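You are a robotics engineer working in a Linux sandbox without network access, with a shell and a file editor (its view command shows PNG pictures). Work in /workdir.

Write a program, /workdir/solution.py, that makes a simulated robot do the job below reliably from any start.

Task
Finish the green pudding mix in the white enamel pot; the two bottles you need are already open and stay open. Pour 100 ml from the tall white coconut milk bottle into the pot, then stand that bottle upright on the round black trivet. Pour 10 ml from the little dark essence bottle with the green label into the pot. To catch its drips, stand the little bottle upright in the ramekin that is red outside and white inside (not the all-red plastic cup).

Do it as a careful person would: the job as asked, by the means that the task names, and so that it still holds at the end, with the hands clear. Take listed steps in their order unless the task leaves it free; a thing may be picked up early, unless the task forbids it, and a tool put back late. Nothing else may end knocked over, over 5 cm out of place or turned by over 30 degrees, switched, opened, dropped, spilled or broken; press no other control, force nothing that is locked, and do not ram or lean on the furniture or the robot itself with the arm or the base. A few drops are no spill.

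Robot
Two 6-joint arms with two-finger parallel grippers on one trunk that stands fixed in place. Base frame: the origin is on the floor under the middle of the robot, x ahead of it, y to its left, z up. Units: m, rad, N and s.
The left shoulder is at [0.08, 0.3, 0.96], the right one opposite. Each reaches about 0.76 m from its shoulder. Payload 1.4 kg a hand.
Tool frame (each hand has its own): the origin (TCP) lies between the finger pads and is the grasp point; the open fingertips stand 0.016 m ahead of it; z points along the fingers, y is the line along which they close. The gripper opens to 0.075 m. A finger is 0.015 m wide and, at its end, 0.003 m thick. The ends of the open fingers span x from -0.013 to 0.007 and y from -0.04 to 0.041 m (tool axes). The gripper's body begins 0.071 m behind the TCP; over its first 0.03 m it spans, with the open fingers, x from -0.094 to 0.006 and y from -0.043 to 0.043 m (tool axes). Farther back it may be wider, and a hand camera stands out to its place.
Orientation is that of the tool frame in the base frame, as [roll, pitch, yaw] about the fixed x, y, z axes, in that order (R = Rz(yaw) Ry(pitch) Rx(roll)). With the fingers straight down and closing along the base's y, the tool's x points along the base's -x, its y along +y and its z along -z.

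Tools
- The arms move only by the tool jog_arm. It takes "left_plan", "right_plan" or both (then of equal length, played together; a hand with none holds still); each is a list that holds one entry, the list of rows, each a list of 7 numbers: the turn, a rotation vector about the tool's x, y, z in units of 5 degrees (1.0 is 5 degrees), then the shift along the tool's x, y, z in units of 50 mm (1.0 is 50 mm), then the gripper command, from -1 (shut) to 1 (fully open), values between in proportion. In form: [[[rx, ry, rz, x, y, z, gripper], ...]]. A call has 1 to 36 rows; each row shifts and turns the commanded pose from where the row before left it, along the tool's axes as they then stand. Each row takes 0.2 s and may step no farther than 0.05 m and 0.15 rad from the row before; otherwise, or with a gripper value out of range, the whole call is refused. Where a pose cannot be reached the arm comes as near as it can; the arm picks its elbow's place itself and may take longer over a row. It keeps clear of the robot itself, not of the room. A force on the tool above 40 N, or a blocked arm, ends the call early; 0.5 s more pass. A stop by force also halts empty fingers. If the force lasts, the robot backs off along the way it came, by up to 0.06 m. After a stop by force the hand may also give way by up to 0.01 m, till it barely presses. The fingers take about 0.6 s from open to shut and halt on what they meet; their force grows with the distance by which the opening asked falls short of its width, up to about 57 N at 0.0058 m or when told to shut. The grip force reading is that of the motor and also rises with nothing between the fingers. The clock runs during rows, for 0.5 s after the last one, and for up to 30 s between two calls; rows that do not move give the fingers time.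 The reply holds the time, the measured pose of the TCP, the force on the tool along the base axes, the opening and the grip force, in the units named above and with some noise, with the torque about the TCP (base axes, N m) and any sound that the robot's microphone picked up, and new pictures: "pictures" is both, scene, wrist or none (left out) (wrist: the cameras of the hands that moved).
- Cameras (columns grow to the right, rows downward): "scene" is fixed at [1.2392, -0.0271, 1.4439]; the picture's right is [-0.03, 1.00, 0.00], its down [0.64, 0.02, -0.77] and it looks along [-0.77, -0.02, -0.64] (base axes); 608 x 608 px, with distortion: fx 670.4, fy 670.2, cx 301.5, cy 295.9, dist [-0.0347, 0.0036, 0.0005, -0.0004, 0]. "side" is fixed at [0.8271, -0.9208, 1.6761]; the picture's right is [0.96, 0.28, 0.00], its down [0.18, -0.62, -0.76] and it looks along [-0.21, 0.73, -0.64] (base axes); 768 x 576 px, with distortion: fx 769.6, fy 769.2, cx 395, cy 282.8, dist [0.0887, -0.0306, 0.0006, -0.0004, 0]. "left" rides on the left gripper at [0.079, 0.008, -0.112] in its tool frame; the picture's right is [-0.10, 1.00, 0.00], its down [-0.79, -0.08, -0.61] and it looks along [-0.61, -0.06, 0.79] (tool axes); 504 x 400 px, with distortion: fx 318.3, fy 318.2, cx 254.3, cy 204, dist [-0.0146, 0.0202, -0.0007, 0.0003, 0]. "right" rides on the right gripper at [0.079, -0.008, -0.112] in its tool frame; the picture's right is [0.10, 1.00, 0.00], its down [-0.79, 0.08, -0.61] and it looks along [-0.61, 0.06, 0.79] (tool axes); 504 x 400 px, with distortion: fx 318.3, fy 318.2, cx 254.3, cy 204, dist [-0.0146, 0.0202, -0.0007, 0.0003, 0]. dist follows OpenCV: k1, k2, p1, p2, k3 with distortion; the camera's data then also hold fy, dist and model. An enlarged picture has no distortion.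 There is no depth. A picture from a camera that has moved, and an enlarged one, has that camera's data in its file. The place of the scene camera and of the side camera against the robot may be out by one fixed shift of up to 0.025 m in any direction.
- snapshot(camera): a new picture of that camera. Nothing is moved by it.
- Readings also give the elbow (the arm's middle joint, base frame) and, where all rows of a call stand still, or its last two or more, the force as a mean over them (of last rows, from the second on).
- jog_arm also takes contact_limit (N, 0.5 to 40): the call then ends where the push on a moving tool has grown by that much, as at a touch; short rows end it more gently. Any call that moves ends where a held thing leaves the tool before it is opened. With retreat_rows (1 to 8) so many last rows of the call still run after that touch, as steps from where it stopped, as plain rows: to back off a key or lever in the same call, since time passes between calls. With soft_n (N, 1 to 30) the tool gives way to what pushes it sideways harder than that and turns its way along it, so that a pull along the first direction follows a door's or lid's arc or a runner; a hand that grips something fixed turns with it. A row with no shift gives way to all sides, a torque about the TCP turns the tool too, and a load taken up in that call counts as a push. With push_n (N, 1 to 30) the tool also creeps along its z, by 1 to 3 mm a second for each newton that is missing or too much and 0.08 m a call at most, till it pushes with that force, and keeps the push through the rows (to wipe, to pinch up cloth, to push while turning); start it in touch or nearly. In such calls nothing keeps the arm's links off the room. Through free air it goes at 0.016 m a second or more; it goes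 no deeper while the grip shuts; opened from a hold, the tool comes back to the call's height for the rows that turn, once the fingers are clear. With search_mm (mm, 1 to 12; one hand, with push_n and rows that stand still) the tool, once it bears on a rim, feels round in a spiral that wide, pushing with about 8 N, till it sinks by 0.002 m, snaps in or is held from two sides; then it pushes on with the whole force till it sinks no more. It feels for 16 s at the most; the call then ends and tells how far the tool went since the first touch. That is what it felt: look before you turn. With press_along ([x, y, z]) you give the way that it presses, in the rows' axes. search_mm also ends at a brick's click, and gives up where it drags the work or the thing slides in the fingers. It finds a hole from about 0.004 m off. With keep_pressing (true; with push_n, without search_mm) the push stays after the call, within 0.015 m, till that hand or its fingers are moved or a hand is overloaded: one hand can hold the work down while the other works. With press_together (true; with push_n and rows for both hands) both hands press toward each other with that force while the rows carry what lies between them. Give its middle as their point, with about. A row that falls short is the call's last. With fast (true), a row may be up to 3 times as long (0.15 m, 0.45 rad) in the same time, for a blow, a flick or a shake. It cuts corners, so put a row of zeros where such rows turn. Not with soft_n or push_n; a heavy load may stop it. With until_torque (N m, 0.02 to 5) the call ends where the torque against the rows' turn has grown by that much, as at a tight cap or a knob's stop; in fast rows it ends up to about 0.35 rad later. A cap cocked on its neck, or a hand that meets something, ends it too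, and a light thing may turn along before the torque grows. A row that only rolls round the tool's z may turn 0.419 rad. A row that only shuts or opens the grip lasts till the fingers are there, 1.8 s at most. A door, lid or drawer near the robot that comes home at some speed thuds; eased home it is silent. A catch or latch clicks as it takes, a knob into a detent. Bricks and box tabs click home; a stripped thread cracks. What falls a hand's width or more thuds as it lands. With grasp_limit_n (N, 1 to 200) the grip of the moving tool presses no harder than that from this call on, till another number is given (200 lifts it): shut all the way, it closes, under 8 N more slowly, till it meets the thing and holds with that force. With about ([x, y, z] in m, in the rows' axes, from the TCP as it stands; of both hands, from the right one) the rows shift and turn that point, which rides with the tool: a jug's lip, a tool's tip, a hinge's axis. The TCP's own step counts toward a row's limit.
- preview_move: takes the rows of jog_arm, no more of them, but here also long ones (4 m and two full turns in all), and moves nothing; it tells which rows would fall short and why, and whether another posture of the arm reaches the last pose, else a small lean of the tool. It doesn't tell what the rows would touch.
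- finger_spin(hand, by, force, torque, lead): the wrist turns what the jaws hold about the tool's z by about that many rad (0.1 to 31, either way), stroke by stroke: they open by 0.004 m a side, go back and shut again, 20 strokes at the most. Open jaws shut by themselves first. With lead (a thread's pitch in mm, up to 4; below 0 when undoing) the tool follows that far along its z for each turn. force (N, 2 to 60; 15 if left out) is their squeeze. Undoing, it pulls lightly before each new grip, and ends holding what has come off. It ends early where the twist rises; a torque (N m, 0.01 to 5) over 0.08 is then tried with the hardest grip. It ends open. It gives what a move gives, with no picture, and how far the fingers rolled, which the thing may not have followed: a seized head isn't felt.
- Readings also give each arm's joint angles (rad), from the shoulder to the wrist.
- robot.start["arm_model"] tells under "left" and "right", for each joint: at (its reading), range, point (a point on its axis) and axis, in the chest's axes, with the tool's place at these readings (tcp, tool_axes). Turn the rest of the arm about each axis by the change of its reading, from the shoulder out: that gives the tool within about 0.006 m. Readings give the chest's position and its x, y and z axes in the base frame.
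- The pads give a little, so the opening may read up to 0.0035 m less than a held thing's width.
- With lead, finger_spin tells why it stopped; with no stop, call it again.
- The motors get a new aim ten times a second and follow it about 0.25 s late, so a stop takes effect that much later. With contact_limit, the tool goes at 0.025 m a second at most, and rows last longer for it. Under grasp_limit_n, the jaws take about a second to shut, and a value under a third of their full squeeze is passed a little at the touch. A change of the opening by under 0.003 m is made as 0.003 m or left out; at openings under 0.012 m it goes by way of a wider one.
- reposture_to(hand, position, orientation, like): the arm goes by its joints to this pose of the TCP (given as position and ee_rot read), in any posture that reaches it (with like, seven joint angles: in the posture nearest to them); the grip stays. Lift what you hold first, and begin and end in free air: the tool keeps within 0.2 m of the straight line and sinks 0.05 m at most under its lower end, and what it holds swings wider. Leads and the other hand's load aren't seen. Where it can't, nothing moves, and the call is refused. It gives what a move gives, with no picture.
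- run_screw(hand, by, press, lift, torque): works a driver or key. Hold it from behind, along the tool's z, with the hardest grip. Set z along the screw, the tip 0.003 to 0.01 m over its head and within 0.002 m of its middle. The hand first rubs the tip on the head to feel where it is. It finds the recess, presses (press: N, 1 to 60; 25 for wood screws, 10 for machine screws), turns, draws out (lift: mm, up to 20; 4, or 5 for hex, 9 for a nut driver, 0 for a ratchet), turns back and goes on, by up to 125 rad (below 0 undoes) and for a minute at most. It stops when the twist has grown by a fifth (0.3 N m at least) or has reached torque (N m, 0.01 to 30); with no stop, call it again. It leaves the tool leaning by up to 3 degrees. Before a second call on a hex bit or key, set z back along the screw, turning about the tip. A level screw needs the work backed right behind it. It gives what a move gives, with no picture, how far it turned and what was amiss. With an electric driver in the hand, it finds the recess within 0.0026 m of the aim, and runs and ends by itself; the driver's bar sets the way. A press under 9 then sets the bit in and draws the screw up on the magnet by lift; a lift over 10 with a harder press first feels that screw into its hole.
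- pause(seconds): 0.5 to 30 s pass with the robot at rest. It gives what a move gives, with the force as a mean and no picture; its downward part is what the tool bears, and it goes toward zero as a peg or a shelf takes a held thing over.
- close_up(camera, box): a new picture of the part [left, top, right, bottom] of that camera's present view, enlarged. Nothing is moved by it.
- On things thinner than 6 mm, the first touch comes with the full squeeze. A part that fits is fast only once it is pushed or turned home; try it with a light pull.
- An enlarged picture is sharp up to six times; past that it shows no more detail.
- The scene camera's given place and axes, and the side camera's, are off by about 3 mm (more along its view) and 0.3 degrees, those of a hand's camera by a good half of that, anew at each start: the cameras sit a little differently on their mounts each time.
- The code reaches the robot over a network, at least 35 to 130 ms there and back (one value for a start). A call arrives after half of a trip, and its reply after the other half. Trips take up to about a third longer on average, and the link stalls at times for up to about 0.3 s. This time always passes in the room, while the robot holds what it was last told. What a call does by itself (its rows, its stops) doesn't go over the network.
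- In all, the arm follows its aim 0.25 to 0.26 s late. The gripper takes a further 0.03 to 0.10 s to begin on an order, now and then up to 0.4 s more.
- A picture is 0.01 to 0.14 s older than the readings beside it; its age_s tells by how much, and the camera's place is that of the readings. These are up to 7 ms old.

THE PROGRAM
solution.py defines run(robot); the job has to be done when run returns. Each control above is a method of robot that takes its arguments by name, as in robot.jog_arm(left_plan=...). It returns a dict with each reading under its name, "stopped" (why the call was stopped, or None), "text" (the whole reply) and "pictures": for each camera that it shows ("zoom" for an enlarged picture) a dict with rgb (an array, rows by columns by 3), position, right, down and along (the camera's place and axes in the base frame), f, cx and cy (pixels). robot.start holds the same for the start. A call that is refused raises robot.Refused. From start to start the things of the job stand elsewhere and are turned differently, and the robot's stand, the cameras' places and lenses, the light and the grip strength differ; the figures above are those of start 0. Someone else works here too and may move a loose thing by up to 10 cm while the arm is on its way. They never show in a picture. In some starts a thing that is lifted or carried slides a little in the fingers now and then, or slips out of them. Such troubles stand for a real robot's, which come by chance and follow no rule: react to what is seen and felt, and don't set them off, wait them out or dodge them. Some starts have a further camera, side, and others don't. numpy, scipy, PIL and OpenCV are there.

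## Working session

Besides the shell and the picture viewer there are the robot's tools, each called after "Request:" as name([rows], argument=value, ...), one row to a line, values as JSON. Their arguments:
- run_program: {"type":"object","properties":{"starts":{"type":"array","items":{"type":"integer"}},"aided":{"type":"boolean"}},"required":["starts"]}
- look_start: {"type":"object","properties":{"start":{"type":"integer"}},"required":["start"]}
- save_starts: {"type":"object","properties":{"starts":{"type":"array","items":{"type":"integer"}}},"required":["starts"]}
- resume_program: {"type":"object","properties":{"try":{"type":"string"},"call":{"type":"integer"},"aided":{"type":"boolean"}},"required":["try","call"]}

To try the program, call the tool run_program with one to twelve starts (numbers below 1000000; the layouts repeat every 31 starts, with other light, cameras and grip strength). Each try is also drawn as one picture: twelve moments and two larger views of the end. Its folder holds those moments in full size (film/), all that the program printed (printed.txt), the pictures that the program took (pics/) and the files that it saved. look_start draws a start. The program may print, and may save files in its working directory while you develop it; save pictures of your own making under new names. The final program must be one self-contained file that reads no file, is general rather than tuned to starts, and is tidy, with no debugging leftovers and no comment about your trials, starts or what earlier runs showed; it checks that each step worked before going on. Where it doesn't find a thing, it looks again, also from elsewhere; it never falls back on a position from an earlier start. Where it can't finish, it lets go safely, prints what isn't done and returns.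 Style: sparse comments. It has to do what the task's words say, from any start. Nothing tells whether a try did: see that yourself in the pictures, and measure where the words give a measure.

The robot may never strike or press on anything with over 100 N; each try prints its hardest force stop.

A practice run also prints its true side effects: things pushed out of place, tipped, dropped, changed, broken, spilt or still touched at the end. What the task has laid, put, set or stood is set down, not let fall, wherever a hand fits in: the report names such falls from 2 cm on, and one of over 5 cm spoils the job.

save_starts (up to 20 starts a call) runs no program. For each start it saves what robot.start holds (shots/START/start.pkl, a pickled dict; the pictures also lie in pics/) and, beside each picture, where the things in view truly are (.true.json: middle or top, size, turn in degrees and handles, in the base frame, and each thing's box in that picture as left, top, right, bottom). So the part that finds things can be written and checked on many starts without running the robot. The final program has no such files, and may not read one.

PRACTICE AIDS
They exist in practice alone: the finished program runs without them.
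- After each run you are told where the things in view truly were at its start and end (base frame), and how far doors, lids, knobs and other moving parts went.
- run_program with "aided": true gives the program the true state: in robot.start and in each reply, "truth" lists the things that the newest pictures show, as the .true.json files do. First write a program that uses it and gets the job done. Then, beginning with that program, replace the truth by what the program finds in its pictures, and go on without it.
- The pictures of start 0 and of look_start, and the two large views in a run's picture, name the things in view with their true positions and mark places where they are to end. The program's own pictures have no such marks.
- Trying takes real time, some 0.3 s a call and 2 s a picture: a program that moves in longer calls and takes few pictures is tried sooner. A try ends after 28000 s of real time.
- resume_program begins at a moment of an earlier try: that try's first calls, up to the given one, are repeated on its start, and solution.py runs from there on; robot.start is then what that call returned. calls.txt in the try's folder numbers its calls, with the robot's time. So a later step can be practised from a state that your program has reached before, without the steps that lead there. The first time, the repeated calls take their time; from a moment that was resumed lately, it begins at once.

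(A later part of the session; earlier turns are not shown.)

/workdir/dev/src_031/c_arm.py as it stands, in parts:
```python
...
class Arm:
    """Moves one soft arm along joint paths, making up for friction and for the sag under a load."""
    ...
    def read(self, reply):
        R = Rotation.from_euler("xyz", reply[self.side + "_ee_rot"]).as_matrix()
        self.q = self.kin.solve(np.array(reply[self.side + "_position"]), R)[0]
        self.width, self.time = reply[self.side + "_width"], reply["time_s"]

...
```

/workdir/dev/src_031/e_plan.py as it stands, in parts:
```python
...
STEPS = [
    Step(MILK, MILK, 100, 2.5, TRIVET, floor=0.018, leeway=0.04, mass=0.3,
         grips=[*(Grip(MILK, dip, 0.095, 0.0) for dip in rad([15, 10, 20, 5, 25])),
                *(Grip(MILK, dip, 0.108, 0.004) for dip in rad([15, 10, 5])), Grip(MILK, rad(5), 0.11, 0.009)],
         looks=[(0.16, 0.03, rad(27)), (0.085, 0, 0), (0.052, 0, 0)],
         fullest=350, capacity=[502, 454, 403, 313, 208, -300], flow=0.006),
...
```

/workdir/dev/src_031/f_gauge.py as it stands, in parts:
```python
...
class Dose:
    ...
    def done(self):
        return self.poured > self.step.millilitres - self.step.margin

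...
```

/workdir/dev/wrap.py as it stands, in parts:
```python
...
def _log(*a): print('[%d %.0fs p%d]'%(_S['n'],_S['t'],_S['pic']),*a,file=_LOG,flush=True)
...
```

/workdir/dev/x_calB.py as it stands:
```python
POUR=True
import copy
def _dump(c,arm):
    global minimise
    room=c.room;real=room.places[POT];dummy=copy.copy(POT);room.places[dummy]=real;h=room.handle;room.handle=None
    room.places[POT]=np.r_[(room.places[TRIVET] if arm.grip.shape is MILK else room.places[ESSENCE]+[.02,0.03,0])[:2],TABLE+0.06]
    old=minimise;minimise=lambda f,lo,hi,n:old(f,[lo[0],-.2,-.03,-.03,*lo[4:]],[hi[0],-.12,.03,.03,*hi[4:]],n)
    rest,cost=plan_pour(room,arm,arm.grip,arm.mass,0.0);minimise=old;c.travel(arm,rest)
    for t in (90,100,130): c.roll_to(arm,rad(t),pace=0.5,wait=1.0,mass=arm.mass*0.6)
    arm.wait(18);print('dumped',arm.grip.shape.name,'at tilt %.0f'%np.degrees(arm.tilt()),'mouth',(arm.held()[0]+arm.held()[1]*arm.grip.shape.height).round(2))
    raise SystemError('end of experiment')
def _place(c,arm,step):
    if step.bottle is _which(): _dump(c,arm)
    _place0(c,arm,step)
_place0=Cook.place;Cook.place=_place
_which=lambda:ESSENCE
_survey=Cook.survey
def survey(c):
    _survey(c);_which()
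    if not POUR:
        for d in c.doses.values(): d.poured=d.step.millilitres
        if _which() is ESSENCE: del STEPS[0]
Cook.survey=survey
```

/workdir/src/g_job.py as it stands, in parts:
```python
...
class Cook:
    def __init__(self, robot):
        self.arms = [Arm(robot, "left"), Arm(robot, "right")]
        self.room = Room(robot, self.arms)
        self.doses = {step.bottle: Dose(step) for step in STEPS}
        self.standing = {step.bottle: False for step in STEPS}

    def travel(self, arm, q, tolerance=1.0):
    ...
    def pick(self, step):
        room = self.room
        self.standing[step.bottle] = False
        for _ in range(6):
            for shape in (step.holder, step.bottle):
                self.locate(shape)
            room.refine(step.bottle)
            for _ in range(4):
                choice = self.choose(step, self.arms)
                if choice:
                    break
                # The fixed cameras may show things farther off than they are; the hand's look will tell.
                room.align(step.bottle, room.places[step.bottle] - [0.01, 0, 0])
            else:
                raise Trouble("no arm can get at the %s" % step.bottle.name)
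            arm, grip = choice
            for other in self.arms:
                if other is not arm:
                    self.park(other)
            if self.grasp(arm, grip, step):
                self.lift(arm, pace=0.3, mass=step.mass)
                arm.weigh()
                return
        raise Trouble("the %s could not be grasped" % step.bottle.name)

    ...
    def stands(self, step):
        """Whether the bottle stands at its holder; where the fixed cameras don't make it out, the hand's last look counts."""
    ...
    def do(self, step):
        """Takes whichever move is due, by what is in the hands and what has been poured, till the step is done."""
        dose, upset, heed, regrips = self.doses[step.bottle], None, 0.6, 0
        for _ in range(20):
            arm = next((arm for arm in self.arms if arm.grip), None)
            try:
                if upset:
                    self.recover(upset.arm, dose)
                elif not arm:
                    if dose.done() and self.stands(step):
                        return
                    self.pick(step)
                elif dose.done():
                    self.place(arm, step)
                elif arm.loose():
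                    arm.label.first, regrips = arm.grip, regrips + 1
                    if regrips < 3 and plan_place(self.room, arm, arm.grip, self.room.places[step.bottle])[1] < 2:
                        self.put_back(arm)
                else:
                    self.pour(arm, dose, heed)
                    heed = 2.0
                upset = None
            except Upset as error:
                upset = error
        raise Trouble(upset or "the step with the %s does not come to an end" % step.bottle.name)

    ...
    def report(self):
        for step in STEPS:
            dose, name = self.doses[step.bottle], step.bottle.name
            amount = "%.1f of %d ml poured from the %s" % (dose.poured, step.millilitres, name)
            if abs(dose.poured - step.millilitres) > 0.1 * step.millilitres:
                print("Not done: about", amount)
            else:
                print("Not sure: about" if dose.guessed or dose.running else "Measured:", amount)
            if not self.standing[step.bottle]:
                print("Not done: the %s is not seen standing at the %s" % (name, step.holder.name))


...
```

View /workdir/runs/034_start64/film.png

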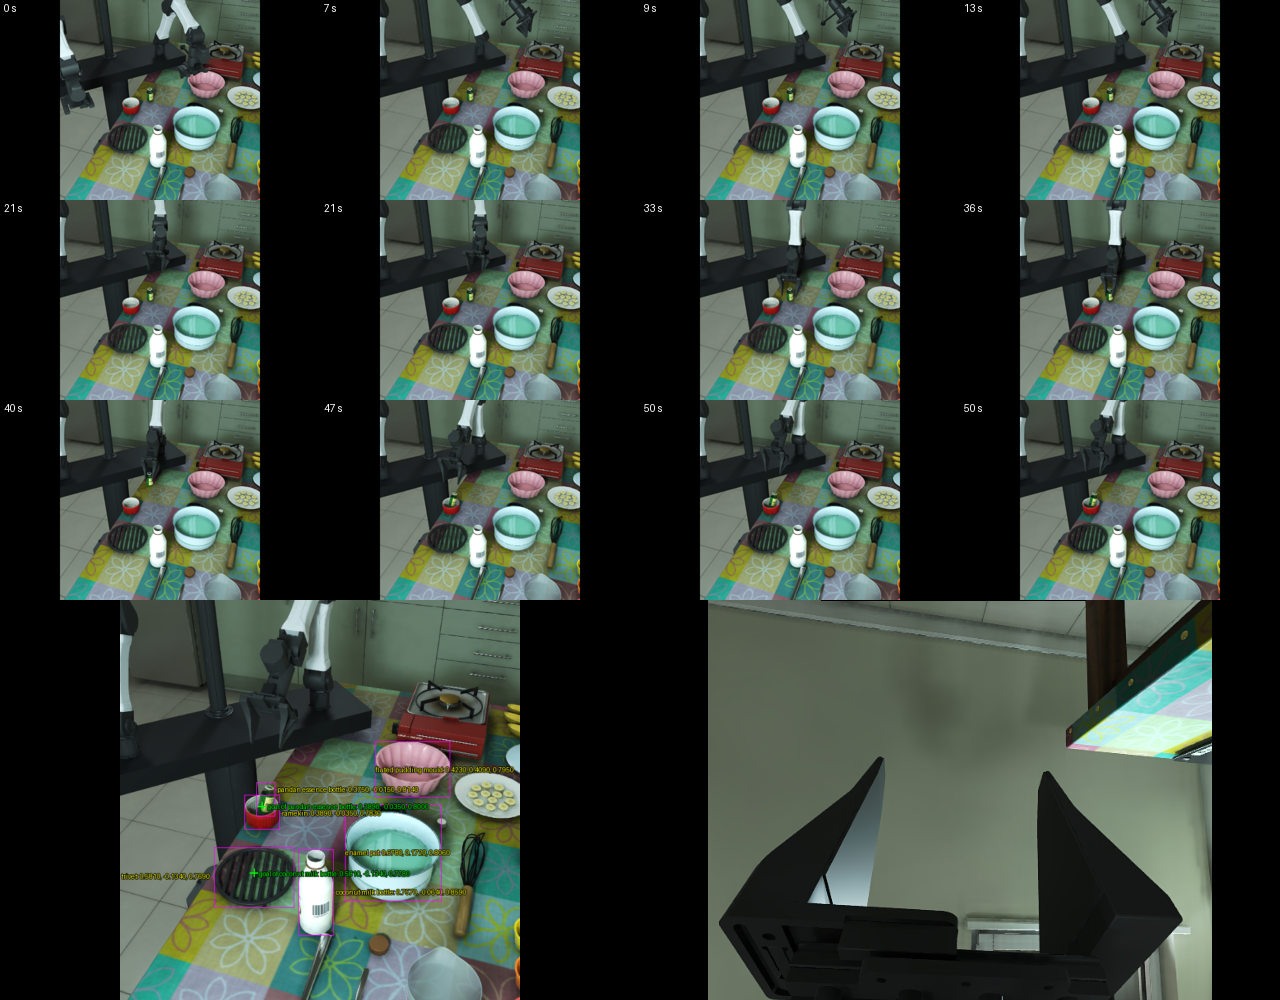

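```bash
cd /workdir && python - <<'E'
p='src/g_job.py';s=open(p).read()
def rep(old,new):
    global s
    assert s.count(old)==1,old;s=s.replace(old,new)
rep('''        self.standing = {step.bottle: False for step in STEPS}
''','''        self.standing = {}  # for each bottle that was set down at its holder, whether it has been seen there since
''')
rep('''        self.standing[step.bottle] = False
''','''        self.standing.pop(step.bottle, None)
''')
rep('''if dose.done() and self.stands(step):''','''if step.bottle in self.standing and self.stands(step):''')
rep('''            if not self.standing[step.bottle]:
                print(''','''            if not self.standing.get(step.bottle):
                print(''')
open(p,'w').write(s)
E
grep -n standing src/g_job.py | cut -c1-170
cat >> dev/x_calB.py <<'E'
_loose=Arm.loose;_forced=set()
def loose(arm):
    if arm.grip.shape not in _forced:
        _forced.add(arm.grip.shape);_log('FORCED loose');return True
    return _loose(arm)
Arm.loose=loose
E
dev/build.sh dev dev/x_calB.py
```

```text
4:    """A standing thing as one hand's camera sees it from several poses; these also show how the hand is truly turned."""
47:        self.standing = {}  # for each bottle that was set down at its holder, whether it has been seen there since
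108:        self.standing.pop(step.bottle, None)
228:            self.standing[step.bottle] = Sightings(arm, step.top, room.places[step.bottle] + UP * arm.droop).look(0.02, 0.015)
274:        if seen or not self.standing[step.bottle]:
277:            self.standing[step.bottle] = off < step.holder.radius - 0.8 * step.bottle.radius
278:        return self.standing[step.bottle]
298:                    if step.bottle in self.standing and self.stands(step):
330:            if not self.standing.get(step.bottle):
331:                print("Not done: the %s is not seen standing at the %s" % (name, step.holder.name))
1462 solution.py
```

Request:
run_program(starts=[200,201,202,203,204,205,206,207,208,209,210,211], aided=true)

```text
start 200: the program ran to its end; ended at 411 s after 327 calls; force stops 0; side effects: pandan tipped; spilled 13 ml or g; pandan is still touched; something was spilt; picture: runs/035_start200/film.png
truly, at the start (base frame, m): coconut milk bottle middle [0.721, -0.099, 0.859], turned -45.0 degrees; enamel pot middle [0.687, 0.134, 0.806], turned -45.0 degrees; trivet top [0.624, -0.243, 0.778], turned -152.0 degrees; pandan essence bottle middle [0.368, 0.15, 0.805], turned -6.0 degrees; ramekin middle [0.455, -0.056, 0.783], turned 25.0 degrees; fluted pudding mould middle [0.387, 0.373, 0.795], turned -45.0 degrees; lid middle [0.587, 0.332, 0.767], turned -45.0 degrees; banana slice middle [0.531, 0.484, 0.768], turned -167.0 degrees; trivet middle [0.624, -0.243, 0.769], turned -152.0 degrees; banana slice middle [0.511, 0.512, 0.768], turned -150.0 degrees; banana slice middle [0.565, 0.475, 0.768], turned -178.0 degrees; gas knob middle [0.189, 0.456, 0.807], turned to 0.0 degrees (shut 0.0, open 170.0); cartridge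 lock middle [0.331, 0.56, 0.798], slid to 0.0 (shut 0.0, open 0.01); cartridge cover middle [0.312, 0.569, 0.842], turned to -0.0 degrees (shut 0.0, open 120.0); banana slice middle [0.544, 0.518, 0.768], turned -141.0 degrees; banana slice middle [0.515, 0.547, 0.768], turned 125.0 degrees
truly, at the end (base frame, m): coconut milk bottle middle [0.626, -0.234, 0.877], turned -44.0 degrees; enamel pot middle [0.687, 0.134, 0.806], turned -45.0 degrees; trivet top [0.624, -0.243, 0.778], turned -152.0 degrees; pandan essence bottle middle [0.383, 0.103, 1.023], turned -3.0 degrees; ramekin middle [0.455, -0.056, 0.783], turned 25.0 degrees; fluted pudding mould middle [0.387, 0.373, 0.795], turned -45.0 degrees; lid middle [0.587, 0.332, 0.767], turned -45.0 degrees
truly, parts that move: gas knob turns from 0 (shut) to 170 (open) degrees: 0 at the start, 0 to 0 on the way, 0 at the end; cartridge lock slides from 0 (shut) to 10 (open) mm: 0 at the start, 0 to 0 on the way, 0 at the end; cartridge cover turns from 0 (shut) to 120 (open) degrees: -0 at the start, -0 to -0 on the way, -0 at the end; agar box flap turns from 0 (shut) to 150 (open) degrees: -0 at the start, -0 to -0 on the way, -0 at the end
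dumped essence bottle at tilt 115 mouth [0.37 0.12 1.03]

start 201: the program ran to its end; ended at 372 s after 303 calls; force stops 0; side effects: pandan tipped; spilled 12 ml or g; pandan is still touched; something was spilt; picture: runs/035_start201/film.png
truly, at the start (base frame, m): coconut milk bottle middle [0.757, -0.064, 0.859], turned -45.0 degrees; enamel pot middle [0.722, 0.17, 0.806], turned -45.0 degrees; trivet top [0.603, -0.129, 0.778], turned -55.0 degrees; pandan essence bottle middle [0.482, 0.153, 0.805], turned 52.0 degrees; ramekin middle [0.33, 0.053, 0.783], turned 150.0 degrees; fluted pudding mould middle [0.423, 0.409, 0.795], turned -45.0 degrees; lid middle [0.622, 0.368, 0.767], turned -45.0 degrees; gas knob middle [0.224, 0.492, 0.807], turned to 0.0 degrees (shut 0.0, open 170.0); trivet middle [0.603, -0.129, 0.769], turned -55.0 degrees; banana slice middle [0.567, 0.519, 0.768], turned -167.0 degrees; cartridge lock middle [0.366, 0.596, 0.798], slid to 0.0 (shut 0.0, open 0.01); cartridge cover middle [0.347, 0.604, 0.842], turned to -0.0 degrees (shut 0.0, open 120.0); banana slice middle [0.547, 0.548, 0.768], turned -150.0 degrees; banana slice middle [0.601, 0.51, 0.768], turned -178.0 degrees; banana slice middle [0.58, 0.553, 0.768], turned -141.0 degrees; banana slice middle [0.55, 0.582, 0.768], turned 125.0 degrees
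truly, at the end (base frame, m): coconut milk bottle middle [0.603, -0.129, 0.877], turned -54.0 degrees; enamel pot middle [0.722, 0.17, 0.806], turned -45.0 degrees; trivet top [0.603, -0.129, 0.778], turned -55.0 degrees; pandan essence bottle middle [0.5, 0.233, 1.056], turned -91.0 degrees; ramekin middle [0.33, 0.053, 0.783], turned 150.0 degrees; fluted pudding mould middle [0.423, 0.409, 0.795], turned -45.0 degrees; lid middle [0.622, 0.368, 0.767], turned -45.0 degrees; banana slice middle [0.567, 0.519, 0.768], turned -167.0 degrees; banana slice middle [0.601, 0.51, 0.768], turned -178.0 degrees; banana slice middle [0.547, 0.548, 0.768], turned -150.0 degrees; banana slice middle [0.632, 0.525, 0.768], turned 141.0 degrees; banana slice middle [0.58, 0.553, 0.768], turned -141.0 degrees; banana slice middle [0.611, 0.55, 0.768], turned -117.0 degrees; gas knob middle [0.224, 0.492, 0.807], turned to 0.0 degrees (shut 0.0, open 170.0); plate for the banana slices middle [0.596, 0.561, 0.77], turned -45.0 degrees; whisk middle [0.823, 0.29, 0.784], turned -47.0 degrees
truly, parts that move: gas knob turns from 0 (shut) to 170 (open) degrees: 0 at the start, 0 to 0 on the way, 0 at the end; cartridge lock slides from 0 (shut) to 10 (open) mm: 0 at the start, 0 to 0 on the way, 0 at the end; cartridge cover turns from 0 (shut) to 120 (open) degrees: -0 at the start, -0 to -0 on the way, -0 at the end; agar box flap turns from 0 (shut) to 150 (open) degrees: -0 at the start, -0 to -0 on the way, -0 at the end
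dumped essence bottle at tilt 113 mouth [0.49 0.22 1.04]

start 202: the program ran to its end; ended at 466 s after 368 calls; force stops 0; side effects: pandan tipped; spilled 14 ml or g; pandan is still touched; something was spilt; picture: runs/035_start202/film.png
truly, at the start (base frame, m): coconut milk bottle middle [0.716, -0.031, 0.859], turned -143.0 degrees; enamel pot middle [0.611, 0.109, 0.806], turned 53.0 degrees; trivet top [0.617, -0.251, 0.778], turned 51.0 degrees; pandan essence bottle middle [0.332, 0.083, 0.805], turned 110.0 degrees; ramekin middle [0.426, -0.072, 0.783], turned -121.0 degrees; fluted pudding mould middle [0.387, 0.373, 0.795], turned -45.0 degrees; lid middle [0.587, 0.332, 0.767], turned -45.0 degrees; trivet middle [0.617, -0.251, 0.769], turned 51.0 degrees; banana slice middle [0.531, 0.484, 0.768], turned -167.0 degrees; banana slice middle [0.511, 0.512, 0.768], turned -150.0 degrees; banana slice middle [0.565, 0.475, 0.768], turned -178.0 degrees; gas knob middle [0.189, 0.456, 0.807], turned to 0.0 degrees (shut 0.0, open 170.0); cartridge lock middle [0.331, 0.56, 0.798], slid to 0.0 (shut 0.0, open 0.01); cartridge cover middle [0.312, 0.569, 0.842], turned to -0.0 degrees (shut 0.0, open 120.0); banana slice middle [0.544, 0.518, 0.768], turned -141.0 degrees; banana slice middle [0.515, 0.547, 0.768], turned 125.0 degrees
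truly, at the end (base frame, m): coconut milk bottle middle [0.631, -0.251, 0.877], turned 179.0 degrees; enamel pot middle [0.611, 0.109, 0.806], turned 53.0 degrees; pandan essence bottle middle [0.365, 0.144, 1.072], turned 139.0 degrees; ramekin middle [0.426, -0.072, 0.783], turned -121.0 degrees; fluted pudding mould middle [0.387, 0.373, 0.795], turned -45.0 degrees; lid middle [0.587, 0.332, 0.767], turned -45.0 degrees; gas knob middle [0.189, 0.456, 0.807], turned to 0.0 degrees (shut 0.0, open 170.0)
truly, parts that move: gas knob turns from 0 (shut) to 170 (open) degrees: 0 at the start, 0 to 0 on the way, 0 at the end; cartridge lock slides from 0 (shut) to 10 (open) mm: 0 at the start, 0 to 0 on the way, 0 at the end; cartridge cover turns from 0 (shut) to 120 (open) degrees: -0 at the start, -0 to -0 on the way, -0 at the end; agar box flap turns from 0 (shut) to 150 (open) degrees: -0 at the start, -0 to -0 on the way, -0 at the end
dumped essence bottle at tilt 115 mouth [0.34 0.13 1.06]

start 203: the program ran to its end; ended at 424 s after 313 calls; force stops 0; side effects: pandan tipped; spilled 13 ml or g; pandan is still touched; something was spilt; picture: runs/035_start203/film.png
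truly, at the start (base frame, m): coconut milk bottle middle [0.629, -0.046, 0.859], turned -40.0 degrees; enamel pot middle [0.687, 0.134, 0.806], turned -45.0 degrees; trivet top [0.542, -0.219, 0.778], turned -134.0 degrees; pandan essence bottle middle [0.497, 0.073, 0.805], turned 17.0 degrees; ramekin middle [0.356, 0.041, 0.783], turned -40.0 degrees; fluted pudding mould middle [0.387, 0.373, 0.795], turned -45.0 degrees; trivet middle [0.542, -0.219, 0.769], turned -134.0 degrees; lid middle [0.587, 0.332, 0.767], turned -45.0 degrees; banana slice middle [0.531, 0.484, 0.768], turned -167.0 degrees; banana slice middle [0.511, 0.512, 0.768], turned -150.0 degrees; banana slice middle [0.565, 0.475, 0.768], turned -178.0 degrees; gas knob middle [0.189, 0.456, 0.807], turned to 0.0 degrees (shut 0.0, open 170.0); cartridge lock middle [0.331, 0.56, 0.798], slid to 0.0 (shut 0.0, open 0.01); cartridge cover middle [0.312, 0.569, 0.842], turned to -0.0 degrees (shut 0.0, open 120.0); banana slice middle [0.544, 0.518, 0.768], turned -141.0 degrees; banana slice middle [0.515, 0.547, 0.768], turned 125.0 degrees
truly, at the end (base frame, m): coconut milk bottle middle [0.547, -0.214, 0.877], turned -54.0 degrees; enamel pot middle [0.687, 0.134, 0.806], turned -45.0 degrees; pandan essence bottle middle [0.49, 0.05, 1.039], turned -29.0 degrees; ramekin middle [0.356, 0.041, 0.783], turned -40.0 degrees; trivet middle [0.542, -0.219, 0.769], turned -134.0 degrees; lid middle [0.587, 0.332, 0.767], turned -45.0 degrees; fluted pudding mould middle [0.387, 0.373, 0.795], turned -45.0 degrees; lid middle [0.834, -0.014, 0.768], turned -45.0 degrees
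truly, parts that move: gas knob turns from 0 (shut) to 170 (open) degrees: 0 at the start, 0 to 0 on the way, 0 at the end; cartridge lock slides from 0 (shut) to 10 (open) mm: 0 at the start, 0 to 0 on the way, 0 at the end; cartridge cover turns from 0 (shut) to 120 (open) degrees: -0 at the start, -0 to -0 on the way, -0 at the end; agar box flap turns from 0 (shut) to 150 (open) degrees: -0 at the start, -0 to -0 on the way, -0 at the end
dumped essence bottle at tilt 114 mouth [0.49 0.07 1.03]

start 204: the program ran to its end; ended at 585 s after 482 calls; force stops 0; side effects: pandan tipped; spilled 13 ml or g; pandan is still touched; something was spilt; picture: runs/035_start204/film.png
truly, at the start (base frame, m): coconut milk bottle middle [0.721, -0.099, 0.859], turned -45.0 degrees; enamel pot middle [0.661, 0.101, 0.806], turned -47.0 degrees; trivet top [0.503, -0.154, 0.778], turned 31.0 degrees; pandan essence bottle middle [0.474, 0.052, 0.805], turned -2.0 degrees; ramekin middle [0.303, 0.08, 0.783], turned 86.0 degrees; fluted pudding mould middle [0.387, 0.373, 0.795], turned -45.0 degrees; trivet middle [0.503, -0.154, 0.769], turned 31.0 degrees; lid middle [0.587, 0.332, 0.767], turned -45.0 degrees; banana slice middle [0.531, 0.484, 0.768], turned -167.0 degrees; banana slice middle [0.511, 0.512, 0.768], turned -150.0 degrees; banana slice middle [0.565, 0.475, 0.768], turned -178.0 degrees; gas knob middle [0.189, 0.456, 0.807], turned to 0.0 degrees (shut 0.0, open 170.0); cartridge lock middle [0.331, 0.56, 0.798], slid to 0.0 (shut 0.0, open 0.01); cartridge cover middle [0.312, 0.569, 0.842], turned to -0.0 degrees (shut 0.0, open 120.0); banana slice middle [0.544, 0.518, 0.768], turned -141.0 degrees; banana slice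 middle [0.515, 0.547, 0.768], turned 125.0 degrees
truly, at the end (base frame, m): coconut milk bottle middle [0.504, -0.15, 0.877], turned -78.0 degrees; enamel pot middle [0.661, 0.101, 0.806], turned -47.0 degrees; pandan essence bottle middle [0.484, 0.128, 1.089], turned -71.0 degrees; ramekin middle [0.303, 0.08, 0.783], turned 86.0 degrees; lid middle [0.587, 0.332, 0.767], turned -45.0 degrees; fluted pudding mould middle [0.387, 0.373, 0.795], turned -45.0 degrees; trivet middle [0.503, -0.154, 0.769], turned 31.0 degrees
truly, parts that move: gas knob turns from 0 (shut) to 170 (open) degrees: 0 at the start, 0 to 0 on the way, 0 at the end; cartridge lock slides from 0 (shut) to 10 (open) mm: 0 at the start, 0 to 0 on the way, 0 at the end; cartridge cover turns from 0 (shut) to 120 (open) degrees: -0 at the start, -0 to -0 on the way, -0 at the end; agar box flap turns from 0 (shut) to 150 (open) degrees: -0 at the start, -0 to -0 on the way, -0 at the end
dumped essence bottle at tilt 113 mouth [0.47 0.12 1.07]

start 205: the program ran to its end; ended at 372 s after 286 calls; force stops 0; side effects: pandan tipped; spilled 13 ml or g; pandan is still touched; something was spilt; picture: runs/035_start205/film.png
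truly, at the start (base frame, m): coconut milk bottle middle [0.64, -0.18, 0.859], turned -90.0 degrees; enamel pot middle [0.741, 0.02, 0.806], turned -102.0 degrees; trivet top [0.459, -0.133, 0.778], turned 60.0 degrees; pandan essence bottle middle [0.483, 0.258, 0.805], turned 132.0 degrees; ramekin middle [0.409, 0.139, 0.783], turned 171.0 degrees; trivet middle [0.459, -0.133, 0.769], turned 60.0 degrees; ladle middle [0.675, -0.367, 0.802], turned -101.0 degrees; fluted pudding mould middle [0.738, 0.39, 0.795], turned -90.0 degrees; gas knob middle [0.656, 0.589, 0.807], turned to 0.0 degrees (shut 0.0, open 170.0); spoon middle [0.77, -0.35, 0.769], turned -90.0 degrees; lid middle [0.78, -0.2, 0.768], turned -90.0 degrees
truly, at the end (base frame, m): coconut milk bottle middle [0.459, -0.129, 0.877], turned -101.0 degrees; enamel pot middle [0.741, 0.02, 0.806], turned -102.0 degrees; pandan essence bottle middle [0.517, 0.241, 1.06], turned -134.0 degrees; ramekin middle [0.409, 0.139, 0.783], turned 171.0 degrees; fluted pudding mould middle [0.738, 0.39, 0.795], turned -90.0 degrees; lid middle [0.85, 0.22, 0.767], turned -90.0 degrees
truly, parts that move: gas knob turns from 0 (shut) to 170 (open) degrees: 0 at the start, 0 to 0 on the way, 0 at the end; agar box flap turns from 0 (shut) to 150 (open) degrees: -0 at the start, -0 to -0 on the way, -0 at the end
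dumped essence bottle at tilt 115 mouth [0.5  0.26 1.06]

start 206: the program ran to its end; ended at 419 s after 326 calls; force stops 0; side effects: pandan tipped; spilled 13 ml or g; pandan is still touched; something was spilt; picture: runs/035_start206/film.png
truly, at the start (base frame, m): coconut milk bottle middle [0.721, -0.028, 0.859], turned -45.0 degrees; enamel pot middle [0.687, 0.205, 0.806], turned -45.0 degrees; trivet top [0.589, -0.156, 0.778], turned 1.0 degrees; pandan essence bottle middle [0.34, 0.142, 0.805], turned 98.0 degrees; ramekin middle [0.491, 0.032, 0.783], turned 105.0 degrees; fluted pudding mould middle [0.387, 0.444, 0.795], turned -45.0 degrees; lid middle [0.587, 0.403, 0.767], turned -45.0 degrees; trivet middle [0.589, -0.156, 0.769], turned 1.0 degrees; banana slice middle [0.531, 0.554, 0.768], turned -167.0 degrees; gas knob middle [0.189, 0.527, 0.807], turned to 0.0 degrees (shut 0.0, open 170.0); banana slice middle [0.565, 0.545, 0.768], turned -178.0 degrees; banana slice middle [0.511, 0.583, 0.768], turned -150.0 degrees; banana slice middle [0.544, 0.588, 0.768], turned -141.0 degrees; banana slice middle [0.597, 0.56, 0.768], turned 141.0 degrees; cartridge lock middle [0.331, 0.631, 0.798], slid to 0.0 (shut 0.0, open 0.01); cartridge cover middle [0.312, 0.64, 0.842], turned to -0.0 degrees (shut 0.0, open 120.0)
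truly, at the end (base frame, m): coconut milk bottle middle [0.589, -0.156, 0.877], turned -48.0 degrees; enamel pot middle [0.687, 0.205, 0.806], turned -45.0 degrees; pandan essence bottle middle [0.369, 0.109, 1.065], turned -146.0 degrees; ramekin middle [0.491, 0.032, 0.783], turned 105.0 degrees; fluted pudding mould middle [0.387, 0.444, 0.795], turned -45.0 degrees
truly, parts that move: gas knob turns from 0 (shut) to 170 (open) degrees: 0 at the start, 0 to 0 on the way, 0 at the end; cartridge lock slides from 0 (shut) to 10 (open) mm: 0 at the start, 0 to 0 on the way, 0 at the end; cartridge cover turns from 0 (shut) to 120 (open) degrees: -0 at the start, -0 to -0 on the way, -0 at the end; agar box flap turns from 0 (shut) to 150 (open) degrees: -0 at the start, -0 to -0 on the way, -0 at the end
dumped essence bottle at tilt 117 mouth [0.36 0.13 1.06]

start 207: the program ran to its end; ended at 554 s after 445 calls; force stops 0; side effects: pandan tipped; spilled 14 ml or g; pandan is still touched; something was spilt; picture: runs/035_start207/film.png
truly, at the start (base frame, m): coconut milk bottle middle [0.721, -0.099, 0.859], turned -45.0 degrees; enamel pot middle [0.653, 0.081, 0.806], turned 46.0 degrees; trivet top [0.545, -0.175, 0.778], turned 130.0 degrees; pandan essence bottle middle [0.443, 0.004, 0.805], turned 109.0 degrees; ramekin middle [0.35, -0.035, 0.783], turned -145.0 degrees; fluted pudding mould middle [0.387, 0.373, 0.795], turned -45.0 degrees; trivet middle [0.545, -0.175, 0.769], turned 130.0 degrees; lid middle [0.587, 0.332, 0.767], turned -45.0 degrees; banana slice middle [0.531, 0.484, 0.768], turned -167.0 degrees; banana slice middle [0.511, 0.512, 0.768], turned -150.0 degrees; banana slice middle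 [0.565, 0.475, 0.768], turned -178.0 degrees; gas knob middle [0.189, 0.456, 0.807], turned to 0.0 degrees (shut 0.0, open 170.0); cartridge lock middle [0.331, 0.56, 0.798], slid to 0.0 (shut 0.0, open 0.01); cartridge cover middle [0.312, 0.569, 0.842], turned to -0.0 degrees (shut 0.0, open 120.0); banana slice middle [0.544, 0.518, 0.768], turned -141.0 degrees; banana slice middle [0.515, 0.547, 0.768], turned 125.0 degrees
truly, at the end (base frame, m): coconut milk bottle middle [0.549, -0.174, 0.877], turned -51.0 degrees; enamel pot middle [0.653, 0.081, 0.806], turned 46.0 degrees; pandan essence bottle middle [0.484, 0.0, 1.083], turned 39.0 degrees; ramekin middle [0.35, -0.035, 0.783], turned -144.0 degrees; cartridge cover middle [0.312, 0.569, 0.842], turned to -0.0 degrees (shut 0.0, open 120.0); gas knob middle [0.189, 0.456, 0.807], turned to 0.0 degrees (shut 0.0, open 170.0); cartridge lock middle [0.331, 0.56, 0.798], slid to 0.0 (shut 0.0, open 0.01); fluted pudding mould middle [0.387, 0.373, 0.795], turned -45.0 degrees; table gas stove middle [0.198, 0.643, 0.816], turned -45.0 degrees; trivet middle [0.545, -0.175, 0.769], turned 130.0 degrees; banana slice middle [0.511, 0.512, 0.768], turned -150.0 degrees; banana slice middle [0.515, 0.547, 0.768], turned 125.0 degrees; banana slice middle [0.531, 0.484, 0.768], turned -167.0 degrees; banana slice middle [0.544, 0.518, 0.768], turned -141.0 degrees; banana slice middle [0.539, 0.572, 0.768], turned 68.0 degrees; plate for the banana slices middle [0.561, 0.525, 0.77], turned -45.0 degrees
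truly, parts that move: gas knob turns from 0 (shut) to 170 (open) degrees: 0 at the start, 0 to 0 on the way, 0 at the end; cartridge lock slides from 0 (shut) to 10 (open) mm: 0 at the start, 0 to 0 on the way, 0 at the end; cartridge cover turns from 0 (shut) to 120 (open) degrees: -0 at the start, -0 to -0 on the way, -0 at the end; agar box flap turns from 0 (shut) to 150 (open) degrees: -0 at the start, -0 to -0 on the way, -0 at the end
dumped essence bottle at tilt 114 mouth [0.47 0.01 1.06]

start 208: the program ran to its end; ended at 393 s after 278 calls; force stops 0; side effects: pandan tipped; spilled 14 ml or g; pandan is still touched; something was spilt; picture: runs/035_start208/film.png
truly, at the start (base frame, m): coconut milk bottle middle [0.757, -0.134, 0.859], turned -45.0 degrees; enamel pot middle [0.722, 0.099, 0.806], turned -45.0 degrees; trivet top [0.523, -0.204, 0.778], turned 136.0 degrees; pandan essence bottle middle [0.342, 0.187, 0.805], turned 125.0 degrees; ramekin middle [0.465, -0.018, 0.783], turned -20.0 degrees; fluted pudding mould middle [0.423, 0.338, 0.795], turned -45.0 degrees; trivet middle [0.523, -0.204, 0.769], turned 136.0 degrees; gas knob middle [0.224, 0.421, 0.807], turned to 0.0 degrees (shut 0.0, open 170.0); cartridge cover middle [0.347, 0.533, 0.842], turned to -0.0 degrees (shut 0.0, open 120.0); cartridge lock middle [0.366, 0.525, 0.798], slid to 0.0 (shut 0.0, open 0.01); lid middle [0.622, 0.297, 0.767], turned -45.0 degrees; banana slice middle [0.567, 0.448, 0.768], turned -167.0 degrees; banana slice middle [0.547, 0.477, 0.768], turned -150.0 degrees; banana slice middle [0.601, 0.439, 0.768], turned -178.0 degrees; banana slice middle [0.58, 0.482, 0.768], turned -141.0 degrees; banana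 slice middle [0.55, 0.512, 0.768], turned 125.0 degrees
truly, at the end (base frame, m): coconut milk bottle middle [0.527, -0.204, 0.877], turned -33.0 degrees; enamel pot middle [0.722, 0.099, 0.806], turned -45.0 degrees; pandan essence bottle middle [0.405, 0.185, 1.058], turned 29.0 degrees; ramekin middle [0.465, -0.018, 0.783], turned -20.0 degrees; cartridge cover middle [0.347, 0.533, 0.842], turned to -0.0 degrees (shut 0.0, open 120.0); gas knob middle [0.224, 0.421, 0.807], turned to 0.0 degrees (shut 0.0, open 170.0); cartridge lock middle [0.366, 0.525, 0.798], slid to 0.0 (shut 0.0, open 0.01); table gas stove middle [0.233, 0.608, 0.816], turned -45.0 degrees; fluted pudding mould middle [0.423, 0.338, 0.795], turned -45.0 degrees; lid middle [0.622, 0.297, 0.767], turned -45.0 degrees; banana slice middle [0.547, 0.477, 0.768], turned -150.0 degrees; banana slice middle [0.55, 0.512, 0.768], turned 125.0 degrees; banana slice middle [0.567, 0.448, 0.768], turned -167.0 degrees; banana slice middle [0.575, 0.536, 0.768], turned 68.0 degrees; banana slice middle [0.58, 0.482, 0.768], turned -141.0 degrees; plate for the banana slices middle [0.596, 0.49, 0.77], turned -45.0 degrees
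truly, parts that move: gas knob turns from 0 (shut) to 170 (open) degrees: 0 at the start, 0 to 0 on the way, 0 at the end; cartridge cover turns from 0 (shut) to 120 (open) degrees: -0 at the start, -0 to -0 on the way, -0 at the end; cartridge lock slides from 0 (shut) to 10 (open) mm: 0 at the start, 0 to 0 on the way, 0 at the end; agar box flap turns from 0 (shut) to 150 (open) degrees: -0 at the start, -0 to -0 on the way, -0 at the end
dumped essence bottle at tilt 115 mouth [0.39 0.18 1.04]

start 209: the program ran to its end; ended at 379 s after 297 calls; force stops 0; side effects: pandan tipped; spilled 13 ml or g; pandan is still touched; something was spilt; picture: runs/035_start209/film.png
truly, at the start (base frame, m): coconut milk bottle middle [0.721, -0.099, 0.859], turned -45.0 degrees; enamel pot middle [0.66, 0.091, 0.806], turned 38.0 degrees; trivet top [0.679, -0.286, 0.778], turned 115.0 degrees; pandan essence bottle middle [0.397, 0.138, 0.805], turned 67.0 degrees; ramekin middle [0.342, -0.023, 0.783], turned -111.0 degrees; fluted pudding mould middle [0.387, 0.373, 0.795], turned -45.0 degrees; lid middle [0.587, 0.332, 0.767], turned -45.0 degrees; banana slice middle [0.531, 0.484, 0.768], turned -167.0 degrees; banana slice middle [0.511, 0.512, 0.768], turned -150.0 degrees; banana slice middle [0.565, 0.475, 0.768], turned -178.0 degrees; gas knob middle [0.189, 0.456, 0.807], turned to 0.0 degrees (shut 0.0, open 170.0); cartridge lock middle [0.331, 0.56, 0.798], slid to 0.0 (shut 0.0, open 0.01); cartridge cover middle [0.312, 0.569, 0.842], turned to -0.0 degrees (shut 0.0, open 120.0); banana slice middle [0.544, 0.518, 0.768], turned -141.0 degrees; banana slice middle [0.515, 0.547, 0.768], turned 125.0 degrees;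 banana slice middle [0.597, 0.489, 0.768], turned 141.0 degrees
truly, at the end (base frame, m): coconut milk bottle middle [0.684, -0.282, 0.877], turned -60.0 degrees; enamel pot middle [0.66, 0.091, 0.806], turned 38.0 degrees; pandan essence bottle middle [0.426, 0.211, 1.046], turned -117.0 degrees; ramekin middle [0.342, -0.023, 0.783], turned -111.0 degrees; fluted pudding mould middle [0.387, 0.373, 0.795], turned -45.0 degrees; lid middle [0.587, 0.332, 0.767], turned -45.0 degrees; gas knob middle [0.189, 0.456, 0.807], turned to 0.0 degrees (shut 0.0, open 170.0); cartridge cover middle [0.312, 0.569, 0.842], turned to -0.0 degrees (shut 0.0, open 120.0); cartridge lock middle [0.331, 0.56, 0.798], slid to 0.0 (shut 0.0, open 0.01); plate for the banana slices middle [0.561, 0.525, 0.77], turned -45.0 degrees
truly, parts that move: gas knob turns from 0 (shut) to 170 (open) degrees: 0 at the start, 0 to 0 on the way, 0 at the end; cartridge lock slides from 0 (shut) to 10 (open) mm: 0 at the start, 0 to 0 on the way, 0 at the end; cartridge cover turns from 0 (shut) to 120 (open) degrees: -0 at the start, -0 to -0 on the way, -0 at the end; agar box flap turns from 0 (shut) to 150 (open) degrees: -0 at the start, -0 to -0 on the way, -0 at the end
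dumped essence bottle at tilt 117 mouth [0.4  0.2  1.04]

start 210: the program ran to its end; ended at 422 s after 318 calls; force stops 0; side effects: pandan tipped; spilled 14 ml or g; pandan is still touched; something was spilt; picture: runs/035_start210/film.png
truly, at the start (base frame, m): coconut milk bottle middle [0.686, -0.064, 0.859], turned -45.0 degrees; enamel pot middle [0.652, 0.17, 0.806], turned -45.0 degrees; trivet top [0.47, -0.101, 0.778], turned -58.0 degrees; pandan essence bottle middle [0.468, 0.099, 0.805], turned -122.0 degrees; ramekin middle [0.234, 0.08, 0.783], turned 46.0 degrees; fluted pudding mould middle [0.352, 0.409, 0.795], turned -45.0 degrees; lid middle [0.552, 0.368, 0.767], turned -45.0 degrees; trivet middle [0.47, -0.101, 0.769], turned -58.0 degrees; banana slice middle [0.496, 0.519, 0.768], turned -167.0 degrees; banana slice middle [0.53, 0.51, 0.768], turned -178.0 degrees; banana slice middle [0.476, 0.548, 0.768], turned -150.0 degrees; banana slice middle [0.509, 0.553, 0.768], turned -141.0 degrees; banana slice middle [0.561, 0.525, 0.768], turned 141.0 degrees; banana slice middle [0.54, 0.55, 0.768], turned -117.0 degrees; plate for the banana slices middle [0.525, 0.561, 0.77], turned -45.0 degrees; banana slice middle [0.479, 0.582, 0.768], turned 125.0 degrees
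truly, at the end (base frame, m): coconut milk bottle middle [0.475, -0.102, 0.877], turned -59.0 degrees; enamel pot middle [0.652, 0.17, 0.806], turned -45.0 degrees; pandan essence bottle middle [0.522, 0.176, 1.048], turned 71.0 degrees; ramekin middle [0.234, 0.08, 0.783], turned 46.0 degrees; lid middle [0.552, 0.368, 0.767], turned -45.0 degrees; whisk middle [0.752, 0.29, 0.784], turned -47.0 degrees; fluted pudding mould middle [0.352, 0.409, 0.795], turned -45.0 degrees; trivet middle [0.47, -0.101, 0.769], turned -58.0 degrees; lid middle [0.799, 0.021, 0.768], turned -45.0 degrees; agar box flap middle [0.746, 0.477, 0.835], turned to -0.0 degrees (shut 0.0, open 150.0); banana slice middle [0.53, 0.51, 0.768], turned -178.0 degrees; banana slice middle [0.496, 0.519, 0.768], turned -167.0 degrees; banana slice middle [0.561, 0.525, 0.768], turned 141.0 degrees
truly, parts that move: cartridge cover turns from 0 (shut) to 120 (open) degrees: -0 at the start, -0 to -0 on the way, -0 at the end; gas knob turns from 0 (shut) to 170 (open) degrees: 0 at the start, 0 to 0 on the way, 0 at the end; cartridge lock slides from 0 (shut) to 10 (open) mm: 0 at the start, 0 to 0 on the way, 0 at the end; agar box flap turns from 0 (shut) to 150 (open) degrees: -0 at the start, -0 to -0 on the way, -0 at the end
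dumped essence bottle at tilt 114 mouth [0.5  0.17 1.04]

start 211: the program ran to its end; ended at 400 s after 314 calls; force stops 0; side effects: pandan tipped; spilled 14 ml or g; pandan is still touched; something was spilt; picture: runs/035_start211/film.png
truly, at the start (base frame, m): coconut milk bottle middle [0.686, -0.064, 0.859], turned -45.0 degrees; enamel pot middle [0.603, 0.136, 0.806], turned 56.0 degrees; trivet top [0.597, -0.24, 0.778], turned -125.0 degrees; pandan essence bottle middle [0.277, 0.13, 0.805], turned -6.0 degrees; ramekin middle [0.387, 0.025, 0.783], turned -129.0 degrees; fluted pudding mould middle [0.352, 0.409, 0.795], turned -45.0 degrees; lid middle [0.552, 0.368, 0.767], turned -45.0 degrees; trivet middle [0.597, -0.24, 0.769], turned -125.0 degrees; banana slice middle [0.496, 0.519, 0.768], turned -167.0 degrees; banana slice middle [0.53, 0.51, 0.768], turned -178.0 degrees; banana slice middle [0.476, 0.548, 0.768], turned -150.0 degrees; banana slice middle [0.509, 0.553, 0.768], turned -141.0 degrees; banana slice middle [0.561, 0.525, 0.768], turned 141.0 degrees; banana slice middle [0.54, 0.55, 0.768], turned -117.0 degrees; plate for the banana slices middle [0.525, 0.561, 0.77], turned -45.0 degrees; banana slice middle [0.479, 0.582, 0.768], turned 125.0 degrees
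truly, at the end (base frame, m): coconut milk bottle middle [0.599, -0.24, 0.877], turned -59.0 degrees; enamel pot middle [0.603, 0.136, 0.806], turned 56.0 degrees; pandan essence bottle middle [0.232, 0.177, 1.051], turned 129.0 degrees; ramekin middle [0.387, 0.025, 0.783], turned -129.0 degrees; cartridge cover middle [0.276, 0.604, 0.842], turned to -0.0 degrees (shut 0.0, open 120.0); gas cartridge middle [0.259, 0.599, 0.807], turned -45.0 degrees; gas knob middle [0.154, 0.492, 0.807], turned to 0.0 degrees (shut 0.0, open 170.0); cartridge lock middle [0.296, 0.596, 0.798], slid to 0.0 (shut 0.0, open 0.01); fluted pudding mould middle [0.352, 0.409, 0.795], turned -45.0 degrees; banana slice middle [0.476, 0.548, 0.768], turned -150.0 degrees; table gas stove middle [0.163, 0.679, 0.816], turned -45.0 degrees; banana slice middle [0.496, 0.519, 0.768], turned -167.0 degrees; banana slice middle [0.479, 0.582, 0.768], turned 125.0 degrees; banana slice middle [0.509, 0.553, 0.768], turned -141.0 degrees; banana slice middle [0.53, 0.51, 0.768], turned -178.0 degrees; banana slice middle [0.504, 0.607, 0.768], turned 68.0 degrees
truly, parts that move: cartridge cover turns from 0 (shut) to 120 (open) degrees: -0 at the start, -0 to -0 on the way, -0 at the end; gas knob turns from 0 (shut) to 170 (open) degrees: 0 at the start, 0 to 0 on the way, 0 at the end; cartridge lock slides from 0 (shut) to 10 (open) mm: 0 at the start, 0 to 0 on the way, 0 at the end
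dumped essence bottle at tilt 111 mouth [0.26 0.16 1.04]
```

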